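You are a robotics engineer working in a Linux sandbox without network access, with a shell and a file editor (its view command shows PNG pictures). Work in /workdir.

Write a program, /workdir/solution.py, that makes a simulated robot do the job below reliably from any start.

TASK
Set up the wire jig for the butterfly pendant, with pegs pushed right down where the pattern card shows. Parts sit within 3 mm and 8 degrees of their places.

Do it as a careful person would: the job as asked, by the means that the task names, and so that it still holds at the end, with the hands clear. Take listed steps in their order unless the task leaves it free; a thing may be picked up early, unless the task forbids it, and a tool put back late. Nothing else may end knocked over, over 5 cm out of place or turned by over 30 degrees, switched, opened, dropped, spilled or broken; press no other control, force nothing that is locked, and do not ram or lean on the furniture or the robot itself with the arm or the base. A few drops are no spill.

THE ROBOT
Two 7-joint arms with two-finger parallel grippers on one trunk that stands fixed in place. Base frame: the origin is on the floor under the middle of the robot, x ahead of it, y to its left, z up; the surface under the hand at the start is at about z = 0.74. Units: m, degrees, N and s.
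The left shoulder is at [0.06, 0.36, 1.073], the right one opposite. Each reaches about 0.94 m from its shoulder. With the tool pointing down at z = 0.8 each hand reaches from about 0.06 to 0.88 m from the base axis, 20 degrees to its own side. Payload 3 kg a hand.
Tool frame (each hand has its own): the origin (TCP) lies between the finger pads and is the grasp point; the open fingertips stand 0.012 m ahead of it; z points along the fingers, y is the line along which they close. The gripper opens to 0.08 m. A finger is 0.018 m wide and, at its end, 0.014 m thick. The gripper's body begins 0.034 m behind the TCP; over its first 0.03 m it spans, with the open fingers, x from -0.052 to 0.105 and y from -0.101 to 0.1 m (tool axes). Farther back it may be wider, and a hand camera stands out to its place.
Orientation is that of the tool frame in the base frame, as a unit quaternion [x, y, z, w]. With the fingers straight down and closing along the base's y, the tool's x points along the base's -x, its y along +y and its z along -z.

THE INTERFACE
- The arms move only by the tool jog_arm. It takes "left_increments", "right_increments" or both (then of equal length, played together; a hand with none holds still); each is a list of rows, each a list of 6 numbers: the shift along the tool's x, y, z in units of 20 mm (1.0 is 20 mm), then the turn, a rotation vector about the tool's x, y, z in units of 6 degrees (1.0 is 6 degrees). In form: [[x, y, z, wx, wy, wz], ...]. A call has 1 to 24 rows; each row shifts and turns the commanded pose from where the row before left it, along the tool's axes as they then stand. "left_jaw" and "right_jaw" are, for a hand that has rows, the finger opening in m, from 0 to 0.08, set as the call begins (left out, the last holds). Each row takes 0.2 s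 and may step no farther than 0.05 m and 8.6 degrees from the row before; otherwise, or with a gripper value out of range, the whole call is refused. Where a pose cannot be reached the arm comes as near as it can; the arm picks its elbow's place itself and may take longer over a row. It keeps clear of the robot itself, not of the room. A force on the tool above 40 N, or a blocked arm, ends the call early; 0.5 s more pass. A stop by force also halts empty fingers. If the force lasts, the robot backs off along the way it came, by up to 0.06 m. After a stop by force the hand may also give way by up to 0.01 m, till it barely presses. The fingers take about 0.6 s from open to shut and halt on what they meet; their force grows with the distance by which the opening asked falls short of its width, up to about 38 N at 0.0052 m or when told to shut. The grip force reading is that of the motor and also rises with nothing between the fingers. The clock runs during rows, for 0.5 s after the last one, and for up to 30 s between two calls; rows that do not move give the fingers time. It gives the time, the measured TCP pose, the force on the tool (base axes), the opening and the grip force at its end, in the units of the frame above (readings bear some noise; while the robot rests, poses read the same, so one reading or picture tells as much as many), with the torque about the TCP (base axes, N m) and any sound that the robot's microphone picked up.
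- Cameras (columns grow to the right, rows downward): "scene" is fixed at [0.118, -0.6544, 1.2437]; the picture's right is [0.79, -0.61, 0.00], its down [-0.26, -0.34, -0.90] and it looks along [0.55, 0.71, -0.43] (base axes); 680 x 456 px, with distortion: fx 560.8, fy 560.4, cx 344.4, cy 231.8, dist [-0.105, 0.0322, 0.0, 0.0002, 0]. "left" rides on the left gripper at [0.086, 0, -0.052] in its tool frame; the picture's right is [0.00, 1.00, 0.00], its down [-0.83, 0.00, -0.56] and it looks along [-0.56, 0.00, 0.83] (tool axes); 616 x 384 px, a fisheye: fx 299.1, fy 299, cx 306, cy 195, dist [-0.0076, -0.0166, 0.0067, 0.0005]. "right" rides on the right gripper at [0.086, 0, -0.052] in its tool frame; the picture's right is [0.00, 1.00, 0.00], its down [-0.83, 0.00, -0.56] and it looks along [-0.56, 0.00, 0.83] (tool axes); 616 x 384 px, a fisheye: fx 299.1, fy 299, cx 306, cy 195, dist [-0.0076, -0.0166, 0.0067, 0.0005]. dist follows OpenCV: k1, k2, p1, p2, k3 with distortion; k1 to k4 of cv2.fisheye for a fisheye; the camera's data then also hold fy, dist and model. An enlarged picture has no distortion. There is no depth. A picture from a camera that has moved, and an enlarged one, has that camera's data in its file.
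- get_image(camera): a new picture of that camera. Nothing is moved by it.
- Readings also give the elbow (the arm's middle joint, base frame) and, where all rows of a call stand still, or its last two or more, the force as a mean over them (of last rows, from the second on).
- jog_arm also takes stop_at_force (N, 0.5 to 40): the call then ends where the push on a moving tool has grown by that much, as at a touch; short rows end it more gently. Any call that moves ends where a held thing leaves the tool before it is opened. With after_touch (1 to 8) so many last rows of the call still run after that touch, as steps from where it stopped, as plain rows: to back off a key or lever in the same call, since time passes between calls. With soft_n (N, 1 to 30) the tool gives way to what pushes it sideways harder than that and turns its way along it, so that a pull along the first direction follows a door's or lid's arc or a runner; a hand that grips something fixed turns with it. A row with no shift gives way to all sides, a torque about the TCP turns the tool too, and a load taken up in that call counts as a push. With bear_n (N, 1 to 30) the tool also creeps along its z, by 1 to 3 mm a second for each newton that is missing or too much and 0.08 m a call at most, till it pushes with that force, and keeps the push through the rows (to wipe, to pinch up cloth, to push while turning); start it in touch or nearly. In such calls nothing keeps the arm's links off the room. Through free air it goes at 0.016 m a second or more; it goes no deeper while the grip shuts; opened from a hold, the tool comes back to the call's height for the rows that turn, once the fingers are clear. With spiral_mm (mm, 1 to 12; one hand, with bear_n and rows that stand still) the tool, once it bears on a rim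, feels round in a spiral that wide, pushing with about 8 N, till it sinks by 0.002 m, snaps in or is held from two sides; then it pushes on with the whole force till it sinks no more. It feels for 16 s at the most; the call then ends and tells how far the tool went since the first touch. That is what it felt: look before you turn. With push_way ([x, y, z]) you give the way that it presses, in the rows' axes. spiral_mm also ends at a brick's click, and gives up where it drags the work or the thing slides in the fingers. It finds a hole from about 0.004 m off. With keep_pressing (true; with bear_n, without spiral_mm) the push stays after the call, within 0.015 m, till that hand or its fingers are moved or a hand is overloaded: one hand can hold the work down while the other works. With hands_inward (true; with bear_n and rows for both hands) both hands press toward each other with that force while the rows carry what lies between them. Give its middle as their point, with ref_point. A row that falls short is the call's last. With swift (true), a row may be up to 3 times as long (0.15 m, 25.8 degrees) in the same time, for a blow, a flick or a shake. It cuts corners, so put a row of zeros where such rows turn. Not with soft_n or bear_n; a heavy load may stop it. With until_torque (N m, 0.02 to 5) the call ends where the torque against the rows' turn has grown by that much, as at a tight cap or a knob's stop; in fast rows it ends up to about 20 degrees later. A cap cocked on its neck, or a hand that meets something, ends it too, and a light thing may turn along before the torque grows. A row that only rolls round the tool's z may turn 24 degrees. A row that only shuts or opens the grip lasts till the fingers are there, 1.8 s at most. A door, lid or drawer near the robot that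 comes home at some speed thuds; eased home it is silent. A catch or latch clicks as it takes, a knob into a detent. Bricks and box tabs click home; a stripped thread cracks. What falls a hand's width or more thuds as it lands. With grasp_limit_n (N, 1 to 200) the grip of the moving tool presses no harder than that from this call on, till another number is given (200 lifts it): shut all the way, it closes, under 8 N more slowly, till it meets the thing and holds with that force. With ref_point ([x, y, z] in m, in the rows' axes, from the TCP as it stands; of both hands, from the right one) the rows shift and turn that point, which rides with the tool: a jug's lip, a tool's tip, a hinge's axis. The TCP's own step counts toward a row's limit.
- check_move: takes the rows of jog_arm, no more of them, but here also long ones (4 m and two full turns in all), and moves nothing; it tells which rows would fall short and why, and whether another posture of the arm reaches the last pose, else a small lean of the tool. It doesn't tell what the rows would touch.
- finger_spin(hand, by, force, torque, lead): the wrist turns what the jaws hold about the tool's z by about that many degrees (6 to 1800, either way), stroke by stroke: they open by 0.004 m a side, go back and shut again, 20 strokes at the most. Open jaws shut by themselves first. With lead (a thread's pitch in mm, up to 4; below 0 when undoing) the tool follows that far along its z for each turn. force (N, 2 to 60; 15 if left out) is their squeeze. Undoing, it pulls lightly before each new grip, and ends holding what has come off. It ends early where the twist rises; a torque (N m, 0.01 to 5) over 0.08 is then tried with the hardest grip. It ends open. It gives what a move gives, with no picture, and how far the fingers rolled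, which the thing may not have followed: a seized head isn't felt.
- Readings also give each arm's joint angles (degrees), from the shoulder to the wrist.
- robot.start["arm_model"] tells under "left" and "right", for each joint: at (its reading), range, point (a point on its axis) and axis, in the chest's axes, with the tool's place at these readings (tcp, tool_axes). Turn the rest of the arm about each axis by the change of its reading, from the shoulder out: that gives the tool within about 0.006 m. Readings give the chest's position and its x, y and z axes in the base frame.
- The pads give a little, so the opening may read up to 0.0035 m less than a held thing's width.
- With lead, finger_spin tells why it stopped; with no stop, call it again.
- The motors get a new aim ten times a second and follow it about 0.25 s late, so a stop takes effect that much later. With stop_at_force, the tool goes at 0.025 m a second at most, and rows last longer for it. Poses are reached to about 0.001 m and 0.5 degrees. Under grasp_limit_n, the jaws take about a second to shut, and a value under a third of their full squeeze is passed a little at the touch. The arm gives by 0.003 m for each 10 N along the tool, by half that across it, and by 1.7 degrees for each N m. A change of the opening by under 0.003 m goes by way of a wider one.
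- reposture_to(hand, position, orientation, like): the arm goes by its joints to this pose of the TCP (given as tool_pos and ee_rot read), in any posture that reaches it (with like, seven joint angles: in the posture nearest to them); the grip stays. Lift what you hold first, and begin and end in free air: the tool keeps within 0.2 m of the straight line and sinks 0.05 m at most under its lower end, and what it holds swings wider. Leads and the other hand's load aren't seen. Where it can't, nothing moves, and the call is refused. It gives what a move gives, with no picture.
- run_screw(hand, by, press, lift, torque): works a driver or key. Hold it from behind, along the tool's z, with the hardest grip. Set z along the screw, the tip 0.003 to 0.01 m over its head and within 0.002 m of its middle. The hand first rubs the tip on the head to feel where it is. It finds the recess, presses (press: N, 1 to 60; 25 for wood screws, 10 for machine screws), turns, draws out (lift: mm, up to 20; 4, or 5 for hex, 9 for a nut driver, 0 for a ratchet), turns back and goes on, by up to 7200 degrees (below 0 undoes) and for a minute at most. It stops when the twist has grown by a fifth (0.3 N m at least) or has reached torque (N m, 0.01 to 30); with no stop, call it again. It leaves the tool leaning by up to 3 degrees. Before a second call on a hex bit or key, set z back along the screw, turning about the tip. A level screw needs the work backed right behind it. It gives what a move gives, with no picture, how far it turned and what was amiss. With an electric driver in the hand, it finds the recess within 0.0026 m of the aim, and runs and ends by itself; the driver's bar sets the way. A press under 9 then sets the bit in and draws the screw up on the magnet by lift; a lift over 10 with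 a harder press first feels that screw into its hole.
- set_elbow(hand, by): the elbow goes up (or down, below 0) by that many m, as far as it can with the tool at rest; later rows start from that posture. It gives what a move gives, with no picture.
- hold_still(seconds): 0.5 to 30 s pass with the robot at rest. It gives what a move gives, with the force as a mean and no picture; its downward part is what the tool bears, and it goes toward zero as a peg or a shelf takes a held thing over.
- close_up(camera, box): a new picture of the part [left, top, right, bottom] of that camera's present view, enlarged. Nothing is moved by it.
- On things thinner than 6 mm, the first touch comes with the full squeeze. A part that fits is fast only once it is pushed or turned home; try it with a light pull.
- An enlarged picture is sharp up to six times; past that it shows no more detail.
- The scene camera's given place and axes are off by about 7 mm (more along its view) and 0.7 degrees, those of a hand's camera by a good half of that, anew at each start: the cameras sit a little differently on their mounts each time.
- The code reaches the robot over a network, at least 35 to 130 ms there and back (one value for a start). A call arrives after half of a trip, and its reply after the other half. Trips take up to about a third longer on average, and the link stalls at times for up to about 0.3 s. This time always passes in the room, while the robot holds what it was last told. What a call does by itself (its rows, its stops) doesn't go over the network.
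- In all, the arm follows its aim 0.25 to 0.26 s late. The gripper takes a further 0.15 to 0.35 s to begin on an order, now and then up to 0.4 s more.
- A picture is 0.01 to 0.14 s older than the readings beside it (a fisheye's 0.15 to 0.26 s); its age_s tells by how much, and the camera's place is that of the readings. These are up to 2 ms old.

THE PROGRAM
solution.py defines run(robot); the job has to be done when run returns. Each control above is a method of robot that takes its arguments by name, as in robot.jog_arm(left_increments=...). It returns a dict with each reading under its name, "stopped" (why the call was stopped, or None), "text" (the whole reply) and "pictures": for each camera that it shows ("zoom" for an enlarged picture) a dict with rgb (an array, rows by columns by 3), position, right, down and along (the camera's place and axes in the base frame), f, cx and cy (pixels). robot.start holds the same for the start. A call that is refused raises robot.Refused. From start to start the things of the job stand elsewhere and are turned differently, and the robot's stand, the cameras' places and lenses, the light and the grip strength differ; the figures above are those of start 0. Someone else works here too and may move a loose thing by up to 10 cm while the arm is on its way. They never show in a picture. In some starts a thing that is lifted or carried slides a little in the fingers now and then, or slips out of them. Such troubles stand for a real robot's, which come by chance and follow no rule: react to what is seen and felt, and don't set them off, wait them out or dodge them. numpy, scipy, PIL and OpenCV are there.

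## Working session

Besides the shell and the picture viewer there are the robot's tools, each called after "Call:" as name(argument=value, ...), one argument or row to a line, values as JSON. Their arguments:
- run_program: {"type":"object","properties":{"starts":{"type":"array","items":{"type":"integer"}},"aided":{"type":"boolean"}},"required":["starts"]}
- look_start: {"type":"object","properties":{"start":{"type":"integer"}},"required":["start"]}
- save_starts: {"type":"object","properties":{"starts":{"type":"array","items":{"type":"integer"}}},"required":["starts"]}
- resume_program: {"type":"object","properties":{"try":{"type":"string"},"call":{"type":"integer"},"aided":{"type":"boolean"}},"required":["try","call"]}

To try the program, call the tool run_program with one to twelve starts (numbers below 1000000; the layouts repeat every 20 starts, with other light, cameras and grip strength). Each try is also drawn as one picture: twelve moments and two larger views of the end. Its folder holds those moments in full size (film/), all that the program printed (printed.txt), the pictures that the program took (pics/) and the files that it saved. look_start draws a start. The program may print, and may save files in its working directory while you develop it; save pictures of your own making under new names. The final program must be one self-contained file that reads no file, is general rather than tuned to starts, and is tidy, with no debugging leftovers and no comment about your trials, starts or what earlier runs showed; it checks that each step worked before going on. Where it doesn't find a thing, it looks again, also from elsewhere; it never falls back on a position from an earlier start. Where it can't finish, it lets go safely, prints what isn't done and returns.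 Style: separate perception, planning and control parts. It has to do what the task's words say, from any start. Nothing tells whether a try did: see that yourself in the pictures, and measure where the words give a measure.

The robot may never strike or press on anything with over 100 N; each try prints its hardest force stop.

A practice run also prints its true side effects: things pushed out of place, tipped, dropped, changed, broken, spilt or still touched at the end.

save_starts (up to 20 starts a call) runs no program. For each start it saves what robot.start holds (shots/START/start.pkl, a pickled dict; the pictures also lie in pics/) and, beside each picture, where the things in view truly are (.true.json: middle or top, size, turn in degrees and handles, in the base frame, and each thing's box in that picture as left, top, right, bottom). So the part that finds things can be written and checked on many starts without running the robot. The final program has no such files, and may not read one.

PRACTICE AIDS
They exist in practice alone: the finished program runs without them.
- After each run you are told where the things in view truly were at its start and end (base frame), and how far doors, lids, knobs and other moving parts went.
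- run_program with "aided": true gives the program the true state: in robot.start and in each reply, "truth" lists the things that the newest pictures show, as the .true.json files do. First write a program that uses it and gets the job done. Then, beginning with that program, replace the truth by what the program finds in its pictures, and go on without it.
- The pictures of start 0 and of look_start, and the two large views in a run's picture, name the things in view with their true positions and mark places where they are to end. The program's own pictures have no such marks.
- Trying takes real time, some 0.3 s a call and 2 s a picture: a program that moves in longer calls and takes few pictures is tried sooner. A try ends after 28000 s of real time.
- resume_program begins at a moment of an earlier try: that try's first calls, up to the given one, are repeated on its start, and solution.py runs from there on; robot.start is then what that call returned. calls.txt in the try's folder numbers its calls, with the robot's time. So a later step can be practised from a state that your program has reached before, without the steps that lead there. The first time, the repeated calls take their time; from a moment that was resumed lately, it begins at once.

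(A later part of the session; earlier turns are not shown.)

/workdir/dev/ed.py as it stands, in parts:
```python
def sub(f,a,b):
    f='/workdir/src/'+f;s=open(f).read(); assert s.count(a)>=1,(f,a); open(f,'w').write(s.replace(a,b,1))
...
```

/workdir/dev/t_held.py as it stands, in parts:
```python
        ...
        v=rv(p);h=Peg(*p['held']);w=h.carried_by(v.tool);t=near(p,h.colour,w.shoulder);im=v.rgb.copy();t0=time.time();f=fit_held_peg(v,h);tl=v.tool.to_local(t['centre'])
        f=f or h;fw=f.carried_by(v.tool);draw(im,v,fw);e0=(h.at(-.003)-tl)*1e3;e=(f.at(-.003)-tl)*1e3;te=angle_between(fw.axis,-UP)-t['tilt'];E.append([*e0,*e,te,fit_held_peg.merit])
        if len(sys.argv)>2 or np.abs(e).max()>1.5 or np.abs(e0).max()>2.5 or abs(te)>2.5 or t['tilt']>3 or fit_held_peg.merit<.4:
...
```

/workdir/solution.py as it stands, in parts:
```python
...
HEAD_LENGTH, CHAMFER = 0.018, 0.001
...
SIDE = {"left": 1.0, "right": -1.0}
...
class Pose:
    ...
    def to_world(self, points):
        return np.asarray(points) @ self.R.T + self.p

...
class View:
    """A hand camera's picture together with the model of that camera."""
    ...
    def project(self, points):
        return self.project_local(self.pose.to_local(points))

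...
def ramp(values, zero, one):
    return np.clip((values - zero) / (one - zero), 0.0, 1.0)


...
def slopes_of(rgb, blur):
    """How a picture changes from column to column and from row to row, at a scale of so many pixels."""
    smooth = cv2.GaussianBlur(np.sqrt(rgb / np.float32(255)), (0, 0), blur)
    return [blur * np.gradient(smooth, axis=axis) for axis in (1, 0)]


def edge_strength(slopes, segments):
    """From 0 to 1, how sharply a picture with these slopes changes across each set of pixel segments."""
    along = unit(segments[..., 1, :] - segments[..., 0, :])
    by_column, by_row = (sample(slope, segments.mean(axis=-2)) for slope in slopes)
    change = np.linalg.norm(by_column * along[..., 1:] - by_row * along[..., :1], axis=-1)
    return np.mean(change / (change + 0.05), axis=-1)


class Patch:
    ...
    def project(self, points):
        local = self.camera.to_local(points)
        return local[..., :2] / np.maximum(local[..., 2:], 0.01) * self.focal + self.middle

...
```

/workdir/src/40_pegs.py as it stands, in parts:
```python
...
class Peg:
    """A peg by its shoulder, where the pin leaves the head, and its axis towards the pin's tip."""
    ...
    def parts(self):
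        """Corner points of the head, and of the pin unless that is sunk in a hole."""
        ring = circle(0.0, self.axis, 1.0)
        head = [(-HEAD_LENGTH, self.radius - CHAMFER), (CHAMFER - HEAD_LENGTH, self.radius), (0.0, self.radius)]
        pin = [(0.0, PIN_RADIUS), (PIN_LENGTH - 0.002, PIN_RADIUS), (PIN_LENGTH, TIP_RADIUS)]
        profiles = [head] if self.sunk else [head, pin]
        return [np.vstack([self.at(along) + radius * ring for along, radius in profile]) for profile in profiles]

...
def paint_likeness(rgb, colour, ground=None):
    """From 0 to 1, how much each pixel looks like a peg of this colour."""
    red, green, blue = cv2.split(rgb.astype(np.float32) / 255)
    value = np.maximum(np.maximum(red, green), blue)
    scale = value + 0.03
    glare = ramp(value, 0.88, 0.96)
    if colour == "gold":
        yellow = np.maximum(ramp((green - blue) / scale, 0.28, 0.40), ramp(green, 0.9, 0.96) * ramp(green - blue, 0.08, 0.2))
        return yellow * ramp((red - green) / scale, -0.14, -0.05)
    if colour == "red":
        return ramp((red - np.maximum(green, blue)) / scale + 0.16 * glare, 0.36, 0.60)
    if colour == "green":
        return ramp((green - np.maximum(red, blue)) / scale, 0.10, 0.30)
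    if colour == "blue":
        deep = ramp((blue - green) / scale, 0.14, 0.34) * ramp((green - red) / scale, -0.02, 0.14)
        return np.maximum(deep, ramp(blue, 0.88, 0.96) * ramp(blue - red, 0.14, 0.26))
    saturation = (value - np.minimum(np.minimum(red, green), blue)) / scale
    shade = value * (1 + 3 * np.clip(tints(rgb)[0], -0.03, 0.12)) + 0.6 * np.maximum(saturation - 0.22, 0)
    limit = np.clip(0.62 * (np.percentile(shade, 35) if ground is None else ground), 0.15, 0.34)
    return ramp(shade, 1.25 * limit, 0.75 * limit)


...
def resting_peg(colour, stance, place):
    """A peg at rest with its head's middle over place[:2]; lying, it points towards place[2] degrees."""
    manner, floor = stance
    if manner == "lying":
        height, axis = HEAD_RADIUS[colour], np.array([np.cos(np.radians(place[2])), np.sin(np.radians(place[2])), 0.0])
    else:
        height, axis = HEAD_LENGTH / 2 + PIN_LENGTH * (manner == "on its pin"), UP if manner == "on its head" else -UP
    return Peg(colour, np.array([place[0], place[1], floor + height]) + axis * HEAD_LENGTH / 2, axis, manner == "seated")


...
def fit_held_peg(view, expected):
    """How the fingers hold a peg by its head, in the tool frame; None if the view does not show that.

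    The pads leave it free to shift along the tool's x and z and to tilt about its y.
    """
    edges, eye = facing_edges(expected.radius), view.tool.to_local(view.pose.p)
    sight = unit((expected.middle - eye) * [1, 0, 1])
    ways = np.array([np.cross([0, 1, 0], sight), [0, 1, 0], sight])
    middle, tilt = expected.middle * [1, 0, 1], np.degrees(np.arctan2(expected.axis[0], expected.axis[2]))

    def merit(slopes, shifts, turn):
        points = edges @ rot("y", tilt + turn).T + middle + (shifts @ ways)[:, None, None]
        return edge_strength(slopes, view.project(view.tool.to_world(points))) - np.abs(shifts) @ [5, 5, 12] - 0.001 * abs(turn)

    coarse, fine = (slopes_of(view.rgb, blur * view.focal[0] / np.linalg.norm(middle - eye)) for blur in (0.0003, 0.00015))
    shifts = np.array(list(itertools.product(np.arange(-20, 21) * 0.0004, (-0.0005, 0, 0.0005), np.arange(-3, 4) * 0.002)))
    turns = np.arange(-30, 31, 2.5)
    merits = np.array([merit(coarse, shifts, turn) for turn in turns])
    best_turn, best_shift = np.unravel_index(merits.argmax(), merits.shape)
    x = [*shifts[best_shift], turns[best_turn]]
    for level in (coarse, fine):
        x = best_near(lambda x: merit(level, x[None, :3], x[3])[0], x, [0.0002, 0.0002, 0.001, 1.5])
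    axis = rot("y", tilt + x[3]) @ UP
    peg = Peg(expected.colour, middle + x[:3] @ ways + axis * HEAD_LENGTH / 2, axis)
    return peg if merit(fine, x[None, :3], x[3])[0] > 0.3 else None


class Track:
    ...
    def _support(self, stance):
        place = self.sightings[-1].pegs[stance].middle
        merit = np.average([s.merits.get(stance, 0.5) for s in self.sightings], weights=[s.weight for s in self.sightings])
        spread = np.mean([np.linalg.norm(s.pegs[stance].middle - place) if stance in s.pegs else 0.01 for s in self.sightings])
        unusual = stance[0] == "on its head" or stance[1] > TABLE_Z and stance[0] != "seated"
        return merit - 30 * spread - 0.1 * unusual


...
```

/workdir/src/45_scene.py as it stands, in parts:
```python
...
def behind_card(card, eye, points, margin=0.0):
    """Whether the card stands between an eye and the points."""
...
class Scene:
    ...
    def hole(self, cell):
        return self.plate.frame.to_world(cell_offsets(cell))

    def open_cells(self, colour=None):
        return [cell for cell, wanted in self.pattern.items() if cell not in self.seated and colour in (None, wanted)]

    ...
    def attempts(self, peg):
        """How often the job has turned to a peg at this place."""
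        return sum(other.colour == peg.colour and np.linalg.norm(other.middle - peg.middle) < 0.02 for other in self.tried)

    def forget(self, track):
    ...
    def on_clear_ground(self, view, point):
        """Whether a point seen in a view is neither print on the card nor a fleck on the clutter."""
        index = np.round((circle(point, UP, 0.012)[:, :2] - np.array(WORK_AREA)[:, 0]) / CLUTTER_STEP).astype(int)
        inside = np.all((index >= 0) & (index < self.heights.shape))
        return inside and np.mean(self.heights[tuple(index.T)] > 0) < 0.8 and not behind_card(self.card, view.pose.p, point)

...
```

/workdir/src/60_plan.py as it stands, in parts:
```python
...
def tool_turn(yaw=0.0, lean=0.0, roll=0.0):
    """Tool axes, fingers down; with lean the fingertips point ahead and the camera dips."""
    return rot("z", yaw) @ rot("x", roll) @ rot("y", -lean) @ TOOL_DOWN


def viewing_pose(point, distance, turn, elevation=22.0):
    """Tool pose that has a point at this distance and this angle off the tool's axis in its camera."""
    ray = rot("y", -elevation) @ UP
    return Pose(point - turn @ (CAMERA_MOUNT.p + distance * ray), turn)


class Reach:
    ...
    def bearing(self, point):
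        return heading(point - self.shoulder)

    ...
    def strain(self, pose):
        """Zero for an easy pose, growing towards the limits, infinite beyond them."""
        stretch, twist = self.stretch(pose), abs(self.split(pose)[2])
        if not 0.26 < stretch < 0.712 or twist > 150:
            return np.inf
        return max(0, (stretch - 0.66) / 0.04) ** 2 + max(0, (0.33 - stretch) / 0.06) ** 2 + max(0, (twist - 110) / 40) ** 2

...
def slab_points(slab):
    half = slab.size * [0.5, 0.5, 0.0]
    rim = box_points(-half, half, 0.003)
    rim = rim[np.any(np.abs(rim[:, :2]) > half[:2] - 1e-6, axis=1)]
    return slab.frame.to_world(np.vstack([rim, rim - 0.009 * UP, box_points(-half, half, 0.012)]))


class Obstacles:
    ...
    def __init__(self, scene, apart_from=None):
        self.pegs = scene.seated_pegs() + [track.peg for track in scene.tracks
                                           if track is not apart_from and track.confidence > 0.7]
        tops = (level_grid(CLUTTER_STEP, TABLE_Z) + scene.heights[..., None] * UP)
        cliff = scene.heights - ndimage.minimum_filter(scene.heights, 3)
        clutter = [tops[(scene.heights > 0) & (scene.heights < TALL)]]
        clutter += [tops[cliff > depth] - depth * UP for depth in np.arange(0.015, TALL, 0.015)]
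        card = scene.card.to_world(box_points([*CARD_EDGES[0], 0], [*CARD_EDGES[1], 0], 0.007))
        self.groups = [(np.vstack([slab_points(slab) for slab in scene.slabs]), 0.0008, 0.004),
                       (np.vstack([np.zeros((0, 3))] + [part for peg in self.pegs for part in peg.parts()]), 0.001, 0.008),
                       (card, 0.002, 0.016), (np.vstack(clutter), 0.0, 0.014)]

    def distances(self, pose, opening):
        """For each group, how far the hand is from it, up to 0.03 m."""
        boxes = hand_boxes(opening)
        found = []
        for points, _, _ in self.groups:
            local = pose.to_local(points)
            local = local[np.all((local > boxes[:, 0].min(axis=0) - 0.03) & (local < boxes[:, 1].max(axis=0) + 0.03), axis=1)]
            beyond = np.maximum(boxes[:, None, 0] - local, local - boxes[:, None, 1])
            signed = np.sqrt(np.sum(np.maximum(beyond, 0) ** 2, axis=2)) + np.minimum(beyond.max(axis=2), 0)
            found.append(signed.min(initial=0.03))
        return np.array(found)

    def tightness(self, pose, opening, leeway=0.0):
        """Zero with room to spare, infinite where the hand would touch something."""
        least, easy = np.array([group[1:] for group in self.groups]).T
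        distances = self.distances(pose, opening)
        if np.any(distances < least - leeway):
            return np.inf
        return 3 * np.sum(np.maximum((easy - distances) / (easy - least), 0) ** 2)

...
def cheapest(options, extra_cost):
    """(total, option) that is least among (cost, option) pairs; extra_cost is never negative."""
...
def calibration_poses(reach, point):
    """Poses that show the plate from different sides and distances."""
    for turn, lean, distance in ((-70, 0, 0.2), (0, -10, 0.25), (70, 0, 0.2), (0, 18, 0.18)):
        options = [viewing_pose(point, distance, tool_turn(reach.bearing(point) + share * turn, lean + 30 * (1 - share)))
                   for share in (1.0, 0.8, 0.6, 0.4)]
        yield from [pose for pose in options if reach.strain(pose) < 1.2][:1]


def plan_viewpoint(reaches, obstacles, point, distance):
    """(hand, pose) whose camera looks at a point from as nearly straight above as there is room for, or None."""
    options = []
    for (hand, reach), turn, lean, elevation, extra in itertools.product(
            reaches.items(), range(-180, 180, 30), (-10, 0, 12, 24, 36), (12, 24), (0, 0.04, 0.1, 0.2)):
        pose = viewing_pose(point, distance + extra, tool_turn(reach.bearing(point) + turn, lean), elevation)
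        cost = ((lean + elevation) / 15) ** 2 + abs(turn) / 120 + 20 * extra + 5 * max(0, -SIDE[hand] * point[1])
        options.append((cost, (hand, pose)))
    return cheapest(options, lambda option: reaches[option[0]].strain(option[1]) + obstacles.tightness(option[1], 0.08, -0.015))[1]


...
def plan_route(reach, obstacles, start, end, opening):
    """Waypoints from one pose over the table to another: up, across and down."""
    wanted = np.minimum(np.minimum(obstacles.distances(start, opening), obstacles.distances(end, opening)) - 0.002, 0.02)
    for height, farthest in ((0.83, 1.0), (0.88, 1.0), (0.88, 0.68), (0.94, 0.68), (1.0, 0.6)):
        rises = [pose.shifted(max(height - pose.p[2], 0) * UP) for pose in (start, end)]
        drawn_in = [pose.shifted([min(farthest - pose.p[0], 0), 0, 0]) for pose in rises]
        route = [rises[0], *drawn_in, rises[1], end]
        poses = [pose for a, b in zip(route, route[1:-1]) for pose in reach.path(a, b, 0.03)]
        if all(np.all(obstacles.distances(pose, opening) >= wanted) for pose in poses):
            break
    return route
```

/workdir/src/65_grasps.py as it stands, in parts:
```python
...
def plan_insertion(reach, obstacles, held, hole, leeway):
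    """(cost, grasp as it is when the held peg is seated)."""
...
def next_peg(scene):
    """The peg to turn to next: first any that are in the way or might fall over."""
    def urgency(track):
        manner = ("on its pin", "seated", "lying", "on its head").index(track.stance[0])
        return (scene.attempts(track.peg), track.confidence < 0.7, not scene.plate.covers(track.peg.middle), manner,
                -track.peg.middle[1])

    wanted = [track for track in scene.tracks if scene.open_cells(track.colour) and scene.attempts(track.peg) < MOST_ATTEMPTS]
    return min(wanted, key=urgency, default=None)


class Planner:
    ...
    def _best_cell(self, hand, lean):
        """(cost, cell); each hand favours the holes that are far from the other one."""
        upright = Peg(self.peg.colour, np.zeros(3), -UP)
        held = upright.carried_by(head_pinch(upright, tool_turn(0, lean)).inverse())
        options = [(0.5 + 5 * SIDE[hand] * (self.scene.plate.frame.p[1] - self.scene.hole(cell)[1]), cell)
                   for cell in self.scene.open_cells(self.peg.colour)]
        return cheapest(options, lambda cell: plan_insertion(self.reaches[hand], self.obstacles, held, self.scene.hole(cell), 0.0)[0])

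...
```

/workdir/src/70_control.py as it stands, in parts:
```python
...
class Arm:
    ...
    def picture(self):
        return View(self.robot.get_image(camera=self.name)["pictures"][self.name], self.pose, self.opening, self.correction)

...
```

```bash
cd /workdir/dev; python - <<'E'
from ed import *
sub('40_pegs.py','''        yellow = np.maximum(ramp((green - blue) / scale, 0.28, 0.40), ramp(green, 0.9, 0.96) * ramp(green - blue, 0.08, 0.2))
        return yellow * ramp((red - green) / scale, -0.14, -0.05)''','''        bleached = ramp(green, 0.9, 0.96) * ramp(green - blue, 0.08, 0.2)
        return np.maximum(ramp((green - blue) / scale, 0.28, 0.40), bleached) * ramp((red - green) / scale, -0.14, -0.05)''')
sub('40_pegs.py','''        return np.maximum(ramp((green - blue) / scale, 0.28, 0.40), bleached) * ramp((red - green) / scale, -0.14, -0.05)''','''        yellow = np.maximum(ramp((green - blue) / scale, 0.28, 0.40), bleached)
        return yellow * ramp((red - green) / scale, -0.14, -0.05)''')
sub('40_pegs.py','''    return Peg(colour, np.array([place[0], place[1], floor + height]) + axis * HEAD_LENGTH / 2, axis, manner == "seated")''','''    middle = np.array([place[0], place[1], floor + height])
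    return Peg(colour, middle + axis * HEAD_LENGTH / 2, axis, manner == "seated")''')
sub('40_pegs.py','''        return edge_strength(slopes, view.project(view.tool.to_world(points))) - np.abs(shifts) @ [5, 5, 12] - 0.001 * abs(turn)
''','''        departure = np.abs(shifts) @ [5, 5, 12] + 0.001 * abs(turn)
        return edge_strength(slopes, view.project(view.tool.to_world(points))) - departure
''')
sub('40_pegs.py','''    coarse, fine = (slopes_of(view.rgb, blur * view.focal[0] / np.linalg.norm(middle - eye)) for blur in (0.0003, 0.00015))
    shifts = np.array(list(itertools.product(np.arange(-20, 21) * 0.0004, (-0.0005, 0, 0.0005), np.arange(-3, 4) * 0.002)))
''','''    pixels_per_metre = view.focal[0] / np.linalg.norm(middle - eye)
    coarse, fine = (slopes_of(view.rgb, blur * pixels_per_metre) for blur in (0.0003, 0.00015))
    shifts = np.array(list(itertools.product(range(-20, 21), range(-1, 2), range(-3, 4)))) * [0.0004, 0.0005, 0.002]
''')
sub('40_pegs.py','''        merit = np.average([s.merits.get(stance, 0.5) for s in self.sightings], weights=[s.weight for s in self.sightings])
        spread = np.mean([np.linalg.norm(s.pegs[stance].middle - place) if stance in s.pegs else 0.01 for s in self.sightings])
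''','''        merit = np.average([s.merits.get(stance, 0.5) for s in self.sightings],
                           weights=[s.weight for s in self.sightings])
        spread = np.mean([np.linalg.norm(s.pegs[stance].middle - place) if stance in s.pegs else 0.01
                          for s in self.sightings])
''')
sub('45_scene.py','''< 0.02 for other in self.tried)''','''< 0.02
                   for other in self.tried)''')
sub('45_scene.py','''        return inside and np.mean(self.heights[tuple(index.T)] > 0) < 0.8 and not behind_card(self.card, view.pose.p, point)''','''        uncluttered = inside and np.mean(self.heights[tuple(index.T)] > 0) < 0.8
        return uncluttered and not behind_card(self.card, view.pose.p, point)''')
sub('60_plan.py','''        return max(0, (stretch - 0.66) / 0.04) ** 2 + max(0, (0.33 - stretch) / 0.06) ** 2 + max(0, (twist - 110) / 40) ** 2''','''        excess = (stretch - 0.66) / 0.04, (0.33 - stretch) / 0.06, (twist - 110) / 40
        return sum(max(0, share) ** 2 for share in excess)''')
sub('60_plan.py','''        self.groups = [(np.vstack([slab_points(slab) for slab in scene.slabs]), 0.0008, 0.004),
                       (np.vstack([np.zeros((0, 3))] + [part for peg in self.pegs for part in peg.parts()]), 0.001, 0.008),
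                       (card, 0.002, 0.016), (np.vstack(clutter), 0.0, 0.014)]''','''        slabs = [slab_points(slab) for slab in scene.slabs]
        pegs = [np.zeros((0, 3))] + [part for peg in self.pegs for part in peg.parts()]
        self.groups = [(np.vstack(slabs), 0.0008, 0.004), (np.vstack(pegs), 0.001, 0.008),
                       (card, 0.002, 0.016), (np.vstack(clutter), 0.0, 0.014)]''')
sub('60_plan.py','''        found = []
        for points, _, _ in self.groups:''','''        low, high = boxes[:, 0].min(axis=0) - 0.03, boxes[:, 1].max(axis=0) + 0.03
        found = []
        for points, _, _ in self.groups:''')
sub('60_plan.py','(local > boxes[:, 0].min(axis=0) - 0.03) & (local < boxes[:, 1].max(axis=0) + 0.03)','(local > low) & (local < high)')
sub('60_plan.py','''        options = [viewing_pose(point, distance, tool_turn(reach.bearing(point) + share * turn, lean + 30 * (1 - share)))
                   for share in (1.0, 0.8, 0.6, 0.4)]''','''        turns = [tool_turn(reach.bearing(point) + share * turn, lean + 30 * (1 - share))
                 for share in (1.0, 0.8, 0.6, 0.4)]
        options = [viewing_pose(point, distance, axes) for axes in turns]''')
sub('60_plan.py','''    return cheapest(options, lambda option: reaches[option[0]].strain(option[1]) + obstacles.tightness(option[1], 0.08, -0.015))[1]''','''
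    def difficulty(option):
        hand, pose = option
        return reaches[hand].strain(pose) + obstacles.tightness(pose, 0.08, -0.015)

    return cheapest(options, difficulty)[1]''')
sub('60_plan.py','''    wanted = np.minimum(np.minimum(obstacles.distances(start, opening), obstacles.distances(end, opening)) - 0.002, 0.02)''','''    at_ends = np.minimum(obstacles.distances(start, opening), obstacles.distances(end, opening))
    wanted = np.minimum(at_ends - 0.002, 0.02)''')
sub('65_grasps.py','''    wanted = [track for track in scene.tracks if scene''','''    wanted = [track for track in scene.tracks
              if scene''')
sub('65_grasps.py','''        options = [(0.5 + 5 * SIDE[hand] * (self.scene.plate.frame.p[1] - self.scene.hole(cell)[1]), cell)
                   for cell in self.scene.open_cells(self.peg.colour)]
        return cheapest(options, lambda cell: plan_insertion(self.reaches[hand], self.obstacles, held, self.scene.hole(cell), 0.0)[0])''','''        scene, reach = self.scene, self.reaches[hand]
        options = [(0.5 + 5 * SIDE[hand] * (scene.plate.frame.p[1] - scene.hole(cell)[1]), cell)
                   for cell in scene.open_cells(self.peg.colour)]
        return cheapest(options, lambda cell: plan_insertion(reach, self.obstacles, held, scene.hole(cell), 0.0)[0])''')
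sub('70_control.py','''        return View(self.robot.get_image(camera=self.name)["pictures"][self.name], self.pose, self.opening, self.correction)''','''        reply = self.robot.get_image(camera=self.name)
        return View(reply["pictures"][self.name], self.pose, self.opening, self.correction)''')
E
./build.sh final; awk 'length>120' ../solution.py | wc -l; python t_replan.py | head -3 | cut -c1-200; sed -i 's/fit_held_peg.merit/0/' t_held.py; python t_held.py 013_start0 | tail -5
```

```text
0
0 82 yaw-96 at [0.7144 0.1644 0.7538] w0.0130 d[26.  28.8 10.7 30. ] || (None, -96, np.float64(0.013), array([26. , 28.8, 10.7, 30. ]))
1 59 yaw-10 at [0.7402 0.0218 0.7538] w0.0221 d[19.  30.  14.7 30. ] || (None, -10, np.float64(0.0221), array([19. , 30. , 14.7, 30. ]))
10 54 yaw54 at [0.7949 0.2249 0.7552] w0.0300 d[16.3 30.   4.3  9.1] || ('right', -36, 0.0048, array([18.1, 19.3, 14.1, 30. ]))
t0 56 blue exp [-0.5  1.1 -0.9] fit [0.2 0.9 0.1] tilt 0 1.0 m0.00 t0.4
t0 74 black exp [0.1 0.8 0.1] fit [ 0.1 -0.4  1. ] tilt 1 -0.4 m0.00 t0.4
t0 79 black exp [0.1 0.1 1.9] fit [ 0.2 -0.   1. ] tilt 1 -0.7 m0.00 t0.4
t0 87 black exp [0.1 0.6 1.7] fit [-0.4  0.4  0.7] tilt 2 -0.6 m0.00 t0.4
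11 [0.39 0.49 0.2  0.16 0.33 0.74 0.31 0.  ] [0.51 0.61 0.89 0.4  0.39 0.46 0.72 0.  ]
```

Call:
run_program(
  starts=[112,233,354,464,585,610,736,851],
)

```text
start 112: the program ran to its end; ended at 648 s after 355 calls; force stops 0; side effects: none; picture: runs/015_start112/film.png
truly, at the start (base frame, m): wire jig plate middle [0.558, 0.056, 0.748], turned -157.0 degrees; blue jig peg middle [0.658, 0.42, 0.755], turned -121.0 degrees; gold jig peg middle [0.737, 0.452, 0.755], turned -89.0 degrees; red jig peg middle [0.67, 0.29, 0.761], turned 90.0 degrees; black jig peg middle [0.775, 0.385, 0.746], turned -106.0 degrees; black jig peg middle [0.759, 0.116, 0.746], turned 0.0 degrees; black jig peg middle [0.622, -0.238, 0.761], turned 90.0 degrees; red jig peg middle [0.728, -0.007, 0.755], turned 99.0 degrees; blue jig peg middle [0.67, -0.19, 0.761], turned 90.0 degrees; red jig peg middle [0.67, -0.238, 0.761], turned 90.0 degrees; black jig peg middle [0.718, -0.142, 0.761], turned 90.0 degrees; gold jig peg middle [0.794, -0.187, 0.755], turned 90.0 degrees; green jig peg middle [0.622, 0.242, 0.761], turned 90.0 degrees; green jig peg middle [0.67, 0.242, 0.761], turned 90.0 degrees; green jig peg middle [0.622, -0.142, 0.761], turned 90.0 degrees; pale peg block middle [0.67, 0.29, 0.749], turned -90.0 degrees
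truly, at the end (base frame, m): wire jig plate middle [0.558, 0.055, 0.748], turned -157.0 degrees; blue jig peg middle [0.577, 0.103, 0.759], turned -152.0 degrees; gold jig peg middle [0.621, 0.044, 0.759], turned -134.0 degrees; red jig peg middle [0.565, 0.039, 0.759], turned 60.0 degrees; black jig peg middle [0.592, 0.069, 0.759], turned 77.0 degrees; black jig peg middle [0.524, 0.041, 0.759], turned -30.0 degrees; black jig peg middle [0.595, 0.012, 0.759], turned 90.0 degrees; red jig peg middle [0.536, 0.105, 0.759], turned 99.0 degrees; blue jig peg middle [0.511, 0.075, 0.759], turned 120.0 degrees; red jig peg middle [0.551, 0.072, 0.759], turned 165.0 degrees; black jig peg middle [0.562, -0.001, 0.759], turned 106.0 degrees; gold jig peg middle [0.522, 0.001, 0.759], turned 135.0 degrees; pale peg block middle [0.67, 0.29, 0.749], turned -90.0 degrees; green jig peg middle [0.622, 0.242, 0.761], turned 90.0 degrees; green jig peg middle [0.67, 0.242, 0.761], turned 90.0 degrees; dark peg block middle [0.67, -0.19, 0.749], turned -90.0 degrees
gold peg set in B2
blue peg set in F3
red peg set in G5
gold peg set in B8
red peg set in C5
black peg set in A6
blue peg set in F7
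black peg set in A4
red peg set in E5
Taking stock again: the fingers meet something beside a black peg
black peg set in D7
black peg set in D3
The jig is set up.

start 233: the program ran to its end; ended at 652 s after 356 calls; force stops 0; side effects: none; picture: runs/015_start233/film.png
truly, at the start (base frame, m): wire jig plate middle [0.531, 0.149, 0.748], turned 89.0 degrees; blue jig peg middle [0.534, 0.341, 0.755], turned -6.0 degrees; gold jig peg middle [0.67, 0.388, 0.761], turned 90.0 degrees; red jig peg middle [0.67, 0.34, 0.761], turned 90.0 degrees; black jig peg middle [0.796, 0.37, 0.746], turned -64.0 degrees; black jig peg middle [0.71, 0.187, 0.746], turned 124.0 degrees; black jig peg middle [0.545, -0.059, 0.746], turned 33.0 degrees; red jig peg middle [0.67, -0.092, 0.761], turned 90.0 degrees; blue jig peg middle [0.67, -0.14, 0.761], turned 90.0 degrees; red jig peg middle [0.529, -0.213, 0.755], turned -152.0 degrees; black jig peg middle [0.718, -0.092, 0.761], turned 90.0 degrees; gold jig peg middle [0.757, -0.262, 0.755], turned -63.0 degrees; green jig peg middle [0.622, -0.092, 0.761], turned 90.0 degrees; dark peg block middle [0.67, -0.14, 0.749], turned -90.0 degrees; green jig peg middle [0.622, 0.292, 0.761], turned 90.0 degrees; green jig peg middle [0.67, 0.292, 0.761], turned 90.0 degrees
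truly, at the end (base frame, m): wire jig plate middle [0.531, 0.147, 0.748], turned 89.0 degrees; blue jig peg middle [0.567, 0.183, 0.759], turned -21.0 degrees; gold jig peg middle [0.495, 0.202, 0.759], turned 45.0 degrees; red jig peg middle [0.513, 0.148, 0.759], turned 60.0 degrees; black jig peg middle [0.476, 0.131, 0.759], turned -7.0 degrees; black jig peg middle [0.477, 0.166, 0.759], turned 47.0 degrees; black jig peg middle [0.531, 0.184, 0.759], turned -121.0 degrees; red jig peg middle [0.585, 0.147, 0.759], turned 43.0 degrees; blue jig peg middle [0.566, 0.111, 0.759], turned 121.0 degrees; red jig peg middle [0.549, 0.148, 0.759], turned -122.0 degrees; black jig peg middle [0.531, 0.111, 0.759], turned 135.0 degrees; gold jig peg middle [0.494, 0.094, 0.759], turned -34.0 degrees; green jig peg middle [0.622, 0.292, 0.761], turned 90.0 degrees; pale peg block middle [0.67, 0.34, 0.749], turned -90.0 degrees; green jig peg middle [0.67, 0.292, 0.761], turned 90.0 degrees; teal beaded t-shirt middle [0.876, 0.451, 0.774], its own corners (two of the hem, then the upper outer ends) [[0.955, 0.459, 0.741], [0.884, 0.447, 0.741], [0.827, 0.549, 0.741], [0.931, 0.375, 0.741]], the middle of its top edge [0.789, 0.475, 0.748], 20% lying open
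blue peg set in F7
red peg set in E5
gold peg set in B2
gold peg set in B8
red peg set in C5
red peg set in G5
black peg set in D3
blue peg set in F3
black peg set in A4
Taking stock again: stopped in row 8 (left hand): the held thing left the tool; the commanded pose is now the measured one
black peg set in A6
black peg set in D7
The jig is set up.

start 354: the program ran to its end; ended at 657 s after 368 calls; force stops 0; side effects: none; picture: runs/015_start354/film.png
truly, at the start (base frame, m): wire jig plate middle [0.596, 0.007, 0.748], turned -8.0 degrees; blue jig peg middle [0.635, 0.275, 0.761], turned 77.0 degrees; gold jig peg middle [0.586, 0.338, 0.755], turned 58.0 degrees; red jig peg middle [0.671, 0.218, 0.761], turned 77.0 degrees; black jig peg middle [0.728, 0.254, 0.761], turned 77.0 degrees; black jig peg middle [0.766, 0.172, 0.746], turned -11.0 degrees; black jig peg middle [0.571, -0.228, 0.746], turned 132.0 degrees; red jig peg middle [0.683, -0.205, 0.761], turned 91.0 degrees; blue jig peg middle [0.684, -0.253, 0.761], turned 91.0 degrees; red jig peg middle [0.685, -0.301, 0.761], turned 91.0 degrees; black jig peg middle [0.734, -0.142, 0.746], turned 82.0 degrees; gold jig peg middle [0.681, -0.403, 0.755], turned 127.0 degrees; green jig peg middle [0.635, -0.206, 0.761], turned 91.0 degrees; green jig peg middle [0.613, 0.182, 0.761], turned 77.0 degrees; green jig peg middle [0.66, 0.171, 0.761], turned 77.0 degrees; dark peg block middle [0.684, -0.253, 0.749], turned -89.0 degrees
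truly, at the end (base frame, m): wire jig plate middle [0.596, 0.007, 0.748], turned -8.0 degrees; blue jig peg middle [0.556, -0.024, 0.759], turned 63.0 degrees; gold jig peg middle [0.548, 0.049, 0.759], turned 27.0 degrees; red jig peg middle [0.598, 0.025, 0.759], turned 92.0 degrees; black jig peg middle [0.621, 0.058, 0.759], turned 64.0 degrees; black jig peg middle [0.585, 0.063, 0.759], turned 63.0 degrees; black jig peg middle [0.631, 0.003, 0.759], turned 130.0 degrees; red jig peg middle [0.588, -0.047, 0.759], turned 107.0 degrees; blue jig peg middle [0.627, -0.034, 0.759], turned 121.0 degrees; red jig peg middle [0.593, -0.011, 0.759], turned -148.0 degrees; black jig peg middle [0.561, 0.011, 0.759], turned -125.0 degrees; gold jig peg middle [0.654, 0.036, 0.759], turned 156.0 degrees; dark peg block middle [0.683, -0.252, 0.749], turned -88.0 degrees; green jig peg middle [0.634, -0.205, 0.761], turned 92.0 degrees; pale peg block middle [0.671, 0.218, 0.749], turned -103.0 degrees; green jig peg middle [0.614, 0.182, 0.761], turned 77.0 degrees
gold peg set in B2
gold peg set in B8
blue peg set in F3
black peg set in A6
red peg set in C5
red peg set in G5
blue peg set in F7
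red peg set in E5
black peg set in A4
Taking stock again: a black peg is not where it was
black peg set in D3
black peg set in D7
The jig is set up.

start 464: the program ran to its end; ended at 605 s after 329 calls; force stops 0; side effects: none; picture: runs/015_start464/film.png
truly, at the start (base frame, m): wire jig plate middle [0.77, 0.0, 0.748], turned -90.0 degrees; blue jig peg middle [0.65, 0.231, 0.755], turned -120.0 degrees; gold jig peg middle [0.765, 0.379, 0.755], turned 160.0 degrees; red jig peg middle [0.78, 0.241, 0.761], turned 88.0 degrees; black jig peg middle [0.829, 0.287, 0.761], turned 88.0 degrees; black jig peg middle [0.835, 0.134, 0.746], turned -148.0 degrees; black jig peg middle [0.739, -0.391, 0.746], turned 57.0 degrees; red jig peg middle [0.77, -0.192, 0.761], turned 90.0 degrees; blue jig peg middle [0.77, -0.24, 0.761], turned 90.0 degrees; red jig peg middle [0.77, -0.288, 0.761], turned 90.0 degrees; black jig peg middle [0.787, -0.143, 0.746], turned 98.0 degrees; gold jig peg middle [0.879, -0.259, 0.755], turned -131.0 degrees; green jig peg middle [0.731, 0.194, 0.761], turned 88.0 degrees; green jig peg middle [0.779, 0.193, 0.761], turned 88.0 degrees; pale peg block middle [0.78, 0.241, 0.749], turned -92.0 degrees; green jig peg middle [0.722, -0.192, 0.761], turned 90.0 degrees
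truly, at the end (base frame, m): wire jig plate middle [0.77, 0.0, 0.748], turned -90.0 degrees; blue jig peg middle [0.734, 0.036, 0.759], turned -134.0 degrees; gold jig peg middle [0.806, 0.054, 0.759], turned 145.0 degrees; red jig peg middle [0.716, 0.0, 0.759], turned 118.0 degrees; black jig peg middle [0.824, -0.018, 0.759], turned 44.0 degrees; black jig peg middle [0.77, -0.036, 0.759], turned -91.0 degrees; black jig peg middle [0.824, 0.018, 0.759], turned -121.0 degrees; red jig peg middle [0.752, 0.0, 0.759], turned 120.0 degrees; blue jig peg middle [0.734, -0.036, 0.759], turned 165.0 degrees; red jig peg middle [0.788, 0.0, 0.759], turned 120.0 degrees; black jig peg middle [0.77, 0.036, 0.759], turned -75.0 degrees; gold jig peg middle [0.806, -0.054, 0.759], turned -131.0 degrees; green jig peg middle [0.722, -0.192, 0.761], turned 90.0 degrees; green jig peg middle [0.731, 0.194, 0.761], turned 89.0 degrees; dark peg block middle [0.77, -0.24, 0.749], turned -90.0 degrees; pale peg block middle [0.78, 0.241, 0.749], turned -91.0 degrees
gold peg set in B2
blue peg set in F3
red peg set in G5
red peg set in E5
blue peg set in F7
red peg set in C5
gold peg set in B8
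black peg set in D7
black peg set in D3
black peg set in A4
black peg set in A6
The jig is set up.

start 585: the program ran to its end; ended at 688 s after 379 calls; force stops 0; side effects: none; picture: runs/015_start585/film.png
truly, at the start (base frame, m): wire jig plate middle [0.583, 0.084, 0.748], turned 123.0 degrees; blue jig peg middle [0.432, 0.295, 0.755], turned 9.0 degrees; gold jig peg middle [0.752, 0.478, 0.755], turned -59.0 degrees; red jig peg middle [0.68, 0.335, 0.761], turned 88.0 degrees; black jig peg middle [0.816, 0.339, 0.746], turned 28.0 degrees; black jig peg middle [0.726, 0.286, 0.761], turned 88.0 degrees; black jig peg middle [0.723, -0.286, 0.746], turned -110.0 degrees; red jig peg middle [0.67, -0.092, 0.761], turned 90.0 degrees; blue jig peg middle [0.67, -0.14, 0.761], turned 90.0 degrees; red jig peg middle [0.67, -0.188, 0.761], turned 90.0 degrees; black jig peg middle [0.767, -0.119, 0.746], turned -177.0 degrees; gold jig peg middle [0.782, -0.289, 0.755], turned -105.0 degrees; green jig peg middle [0.63, 0.289, 0.761], turned 88.0 degrees; green jig peg middle [0.678, 0.287, 0.761], turned 88.0 degrees; dark peg block middle [0.67, -0.14, 0.749], turned -90.0 degrees; pale peg block middle [0.68, 0.335, 0.749], turned -92.0 degrees
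truly, at the end (base frame, m): wire jig plate middle [0.583, 0.084, 0.748], turned 123.0 degrees; blue jig peg middle [0.593, 0.134, 0.759], turned -6.0 degrees; gold jig peg middle [0.523, 0.11, 0.759], turned -104.0 degrees; red jig peg middle [0.628, 0.114, 0.759], turned 57.0 degrees; black jig peg middle [0.602, 0.054, 0.759], turned -17.0 degrees; black jig peg middle [0.563, 0.115, 0.759], turned 87.0 degrees; black jig peg middle [0.527, 0.07, 0.759], turned -136.0 degrees; red jig peg middle [0.567, 0.075, 0.759], turned 105.0 degrees; blue jig peg middle [0.632, 0.073, 0.759], turned 103.0 degrees; red jig peg middle [0.598, 0.093, 0.759], turned 135.0 degrees; black jig peg middle [0.548, 0.04, 0.759], turned 71.0 degrees; gold jig peg middle [0.582, 0.02, 0.759], turned -105.0 degrees; green jig peg middle [0.63, 0.289, 0.761], turned 88.0 degrees; pale peg block middle [0.68, 0.335, 0.749], turned -92.0 degrees; green jig peg middle [0.678, 0.287, 0.761], turned 88.0 degrees; teal beaded t-shirt middle [0.876, 0.451, 0.774], its own corners (two of the hem, then the upper outer ends) [[0.955, 0.459, 0.741], [0.884, 0.447, 0.741], [0.827, 0.549, 0.741], [0.93, 0.376, 0.741]], the middle of its top edge [0.789, 0.475, 0.748], 20% lying open
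gold peg set in B8
blue peg set in F7
gold peg set in B2
red peg set in G5
black peg set in D7
red peg set in C5
blue peg set in F3
red peg set in E5
black peg set in A6
black peg set in A4
Taking stock again: the fingers meet something beside a black peg
black peg set in D3
The jig is set up.

start 610: the program ran to its end; ended at 612 s after 344 calls; force stops 0; side effects: none; picture: runs/015_start610/film.png
truly, at the start (base frame, m): wire jig plate middle [0.567, -0.027, 0.748], turned -24.0 degrees; blue jig peg middle [0.604, 0.326, 0.755], turned -152.0 degrees; gold jig peg middle [0.673, 0.306, 0.755], turned 59.0 degrees; red jig peg middle [0.67, 0.19, 0.761], turned 90.0 degrees; black jig peg middle [0.797, 0.227, 0.746], turned 56.0 degrees; black jig peg middle [0.757, 0.183, 0.746], turned 100.0 degrees; black jig peg middle [0.72, -0.438, 0.746], turned -77.0 degrees; red jig peg middle [0.639, -0.23, 0.761], turned 95.0 degrees; blue jig peg middle [0.643, -0.278, 0.761], turned 95.0 degrees; red jig peg middle [0.647, -0.326, 0.761], turned 95.0 degrees; black jig peg middle [0.741, -0.219, 0.746], turned -85.0 degrees; gold jig peg middle [0.777, -0.289, 0.755], turned 61.0 degrees; green jig peg middle [0.622, 0.142, 0.761], turned 90.0 degrees; green jig peg middle [0.67, 0.142, 0.761], turned 90.0 degrees; green jig peg middle [0.591, -0.234, 0.761], turned 95.0 degrees; pale peg block middle [0.67, 0.19, 0.749], turned -90.0 degrees
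truly, at the end (base frame, m): wire jig plate middle [0.567, -0.027, 0.748], turned -24.0 degrees; blue jig peg middle [0.52, -0.046, 0.759], turned 164.0 degrees; gold jig peg middle [0.533, 0.028, 0.759], turned 28.0 degrees; red jig peg middle [0.574, -0.01, 0.759], turned 75.0 degrees; black jig peg middle [0.6, -0.041, 0.759], turned -61.0 degrees; black jig peg middle [0.534, -0.013, 0.759], turned -97.0 degrees; black jig peg middle [0.605, 0.015, 0.759], turned -150.0 degrees; red jig peg middle [0.545, -0.077, 0.759], turned 79.0 degrees; blue jig peg middle [0.585, -0.075, 0.759], turned 129.0 degrees; red jig peg middle [0.56, -0.043, 0.759], turned 126.0 degrees; black jig peg middle [0.572, 0.03, 0.759], turned 65.0 degrees; gold jig peg middle [0.631, -0.016, 0.759], turned 76.0 degrees; dark peg block middle [0.643, -0.279, 0.749], turned -85.0 degrees; green jig peg middle [0.591, -0.235, 0.761], turned 95.0 degrees; pale peg block middle [0.67, 0.19, 0.749], turned -90.0 degrees; green jig peg middle [0.622, 0.142, 0.761], turned 90.0 degrees
blue peg set in F3
gold peg set in B2
gold peg set in B8
red peg set in C5
red peg set in G5
blue peg set in F7
red peg set in E5
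black peg set in D7
black peg set in A4
black peg set in A6
black peg set in D3
The jig is set up.

start 736: the program ran to its end; ended at 760 s after 422 calls; force stops 0; side effects: none; picture: runs/015_start736/film.png
truly, at the start (base frame, m): wire jig plate middle [0.599, 0.095, 0.748], turned 36.0 degrees; blue jig peg middle [0.593, 0.276, 0.755], turned -40.0 degrees; gold jig peg middle [0.702, 0.475, 0.755], turned 16.0 degrees; red jig peg middle [0.708, 0.325, 0.761], turned 89.0 degrees; black jig peg middle [0.789, 0.364, 0.746], turned -179.0 degrees; black jig peg middle [0.785, 0.249, 0.746], turned 112.0 degrees; black jig peg middle [0.681, -0.222, 0.746], turned -69.0 degrees; red jig peg middle [0.72, -0.092, 0.761], turned 90.0 degrees; blue jig peg middle [0.72, -0.14, 0.761], turned 90.0 degrees; red jig peg middle [0.766, -0.269, 0.755], turned -93.0 degrees; black jig peg middle [0.782, -0.032, 0.746], turned 12.0 degrees; gold jig peg middle [0.823, -0.179, 0.752], turned 91.0 degrees; green jig peg middle [0.659, 0.278, 0.761], turned 89.0 degrees; green jig peg middle [0.707, 0.277, 0.761], turned 89.0 degrees; dark peg block middle [0.72, -0.14, 0.749], turned -90.0 degrees; green jig peg middle [0.672, -0.092, 0.761], turned 90.0 degrees
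truly, at the end (base frame, m): wire jig plate middle [0.599, 0.095, 0.748], turned 36.0 degrees; blue jig peg middle [0.65, 0.087, 0.759], turned -41.0 degrees; gold jig peg middle [0.622, 0.156, 0.759], turned -14.0 degrees; red jig peg middle [0.589, 0.109, 0.759], turned 59.0 degrees; black jig peg middle [0.629, 0.116, 0.759], turned 27.0 degrees; black jig peg middle [0.569, 0.074, 0.759], turned -94.0 degrees; black jig peg middle [0.552, 0.128, 0.759], turned -74.0 degrees; red jig peg middle [0.61, 0.081, 0.759], turned 43.0 degrees; blue jig peg middle [0.591, 0.046, 0.759], turned 121.0 degrees; red jig peg middle [0.63, 0.052, 0.759], turned -66.0 degrees; black jig peg middle [0.581, 0.149, 0.759], turned -133.0 degrees; gold jig peg middle [0.534, 0.093, 0.759], turned -170.0 degrees; pale peg block middle [0.708, 0.335, 0.749], turned -84.0 degrees; green jig peg middle [0.713, 0.287, 0.761], turned 111.0 degrees; dark peg block middle [0.719, -0.14, 0.749], turned -90.0 degrees; green jig peg middle [0.672, -0.092, 0.761], turned 90.0 degrees
gold peg set in B8
blue peg set in F7
red peg set in G5
red peg set in C5
red peg set in E5
blue peg set in F3
Taking stock again: a black peg is not where it was
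black peg set in D3
black peg set in A6
gold peg set in B2
black peg set in A4
black peg set in D7
The jig is set up.

start 851: the program ran to its end; ended at 5462 s after 2470 calls; force stops 0; side effects: none; picture: runs/015_start851/film.png
truly, at the start (base frame, m): wire jig plate middle [0.555, 0.08, 0.748], turned -172.0 degrees; blue jig peg middle [0.651, 0.474, 0.755], turned -113.0 degrees; gold jig peg middle [0.556, 0.307, 0.755], turned -174.0 degrees; red jig peg middle [0.66, 0.292, 0.761], turned 91.0 degrees; black jig peg middle [0.786, 0.369, 0.746], turned 58.0 degrees; black jig peg middle [0.753, 0.106, 0.746], turned -76.0 degrees; black jig peg middle [0.507, -0.179, 0.746], turned -150.0 degrees; red jig peg middle [0.635, -0.068, 0.755], turned -168.0 degrees; blue jig peg middle [0.67, -0.19, 0.761], turned 90.0 degrees; red jig peg middle [0.67, -0.238, 0.761], turned 90.0 degrees; black jig peg middle [0.773, -0.148, 0.746], turned 85.0 degrees; gold jig peg middle [0.746, -0.287, 0.755], turned 129.0 degrees; green jig peg middle [0.622, -0.142, 0.761], turned 90.0 degrees; green jig peg middle [0.613, 0.243, 0.761], turned 91.0 degrees; green jig peg middle [0.661, 0.244, 0.761], turned 91.0 degrees; dark peg block middle [0.67, -0.19, 0.749], turned -90.0 degrees
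truly, at the end (base frame, m): wire jig plate middle [0.555, 0.08, 0.748], turned -172.0 degrees; blue jig peg middle [0.514, 0.111, 0.759], turned 172.0 degrees; gold jig peg middle [0.507, 0.037, 0.759], turned 157.0 degrees; red jig peg middle [0.553, 0.098, 0.759], turned 47.0 degrees; black jig peg middle [0.786, 0.369, 0.746], turned 58.0 degrees; black jig peg middle [0.581, 0.029, 0.759], turned -93.0 degrees; black jig peg middle [0.59, 0.085, 0.759], turned -139.0 degrees; red jig peg middle [0.548, 0.134, 0.759], turned -77.0 degrees; blue jig peg middle [0.585, 0.121, 0.759], turned 165.0 degrees; red jig peg middle [0.557, 0.062, 0.759], turned 121.0 degrees; black jig peg middle [0.773, -0.148, 0.746], turned 85.0 degrees; gold jig peg middle [0.613, 0.051, 0.759], turned -137.0 degrees; pale peg block middle [0.66, 0.292, 0.749], turned -89.0 degrees; green jig peg middle [0.613, 0.243, 0.761], turned 91.0 degrees; green jig peg middle [0.661, 0.244, 0.761], turned 91.0 degrees; dark peg block middle [0.67, -0.19, 0.749], turned -90.0 degrees
blue peg set in F7
gold peg set in B8
red peg set in G5
gold peg set in B2
black peg set in D3
Taking stock again: a peg is not to be found
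red peg set in E5
blue peg set in F3
red peg set in C5
black peg set in A4
Taking stock again: a peg is not to be found
Taking stock again: a peg is not to be found
Taking stock again: a peg is not to be found
Taking stock again: a peg is not to be found
Taking stock again: a peg is not to be found
Taking stock again: a peg is not to be found
Taking stock again: a peg is not to be found
Taking stock again: a peg is not to be found
Taking stock again: a peg is not to be found
Taking stock again: a peg is not to be found
Not done: no peg is set in A6, D7.
```

```bash
cd /workdir; ls runs/015_start851 runs/015_start851/pics | head -60; ls runs/015_start851/pics | wc -l; head -c 600 runs/015_start851/pics/$(ls runs/015_start851/pics | grep json | sed -n 5p)
```

```text
runs/015_start851:
calls.txt
film
film.png
pics
printed.txt
solution.py

runs/015_start851/pics:
000_left.json
000_left.png
000_right.json
000_right.png
000_scene.json
000_scene.png
004_left.json
004_left.png
007_left.json
007_left.png
009_left.json
009_left.png
011_left.json
011_left.png
015_right.json
015_right.png
017_right.json
017_right.png
020_right.json
020_right.png
022_right.json
022_right.png
026_zoom.json
026_zoom.png
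029_zoom.json
029_zoom.png
031_zoom.json
031_zoom.png
034_zoom.json
034_zoom.png
038_zoom.json
038_zoom.png
040_zoom.json
040_zoom.png
043_zoom.json
043_zoom.png
045_zoom.json
045_zoom.png
048_right.json
048_right.png
049_zoom.json
049_zoom.png
055_zoom.json
055_zoom.png
057_zoom.json
057_zoom.png
068_zoom.json
068_zoom.png
069_zoom.json
069_zoom.png
079_zoom.json
1702
{"position": [0.6443, 0.4223, 1.0636], "right": [0.0003, 1.0, -0.0034], "down": [0.925, 0.001, 0.3798], "along": [0.3798, -0.0033, -0.925], "f": 299.1, "cx": 306.0, "cy": 195.0, "fy": 299.0, "dist": [-0.0076, -0.0166, 0.0067, 0.0005], "model": "fisheye", "age_s": 0.176}
```

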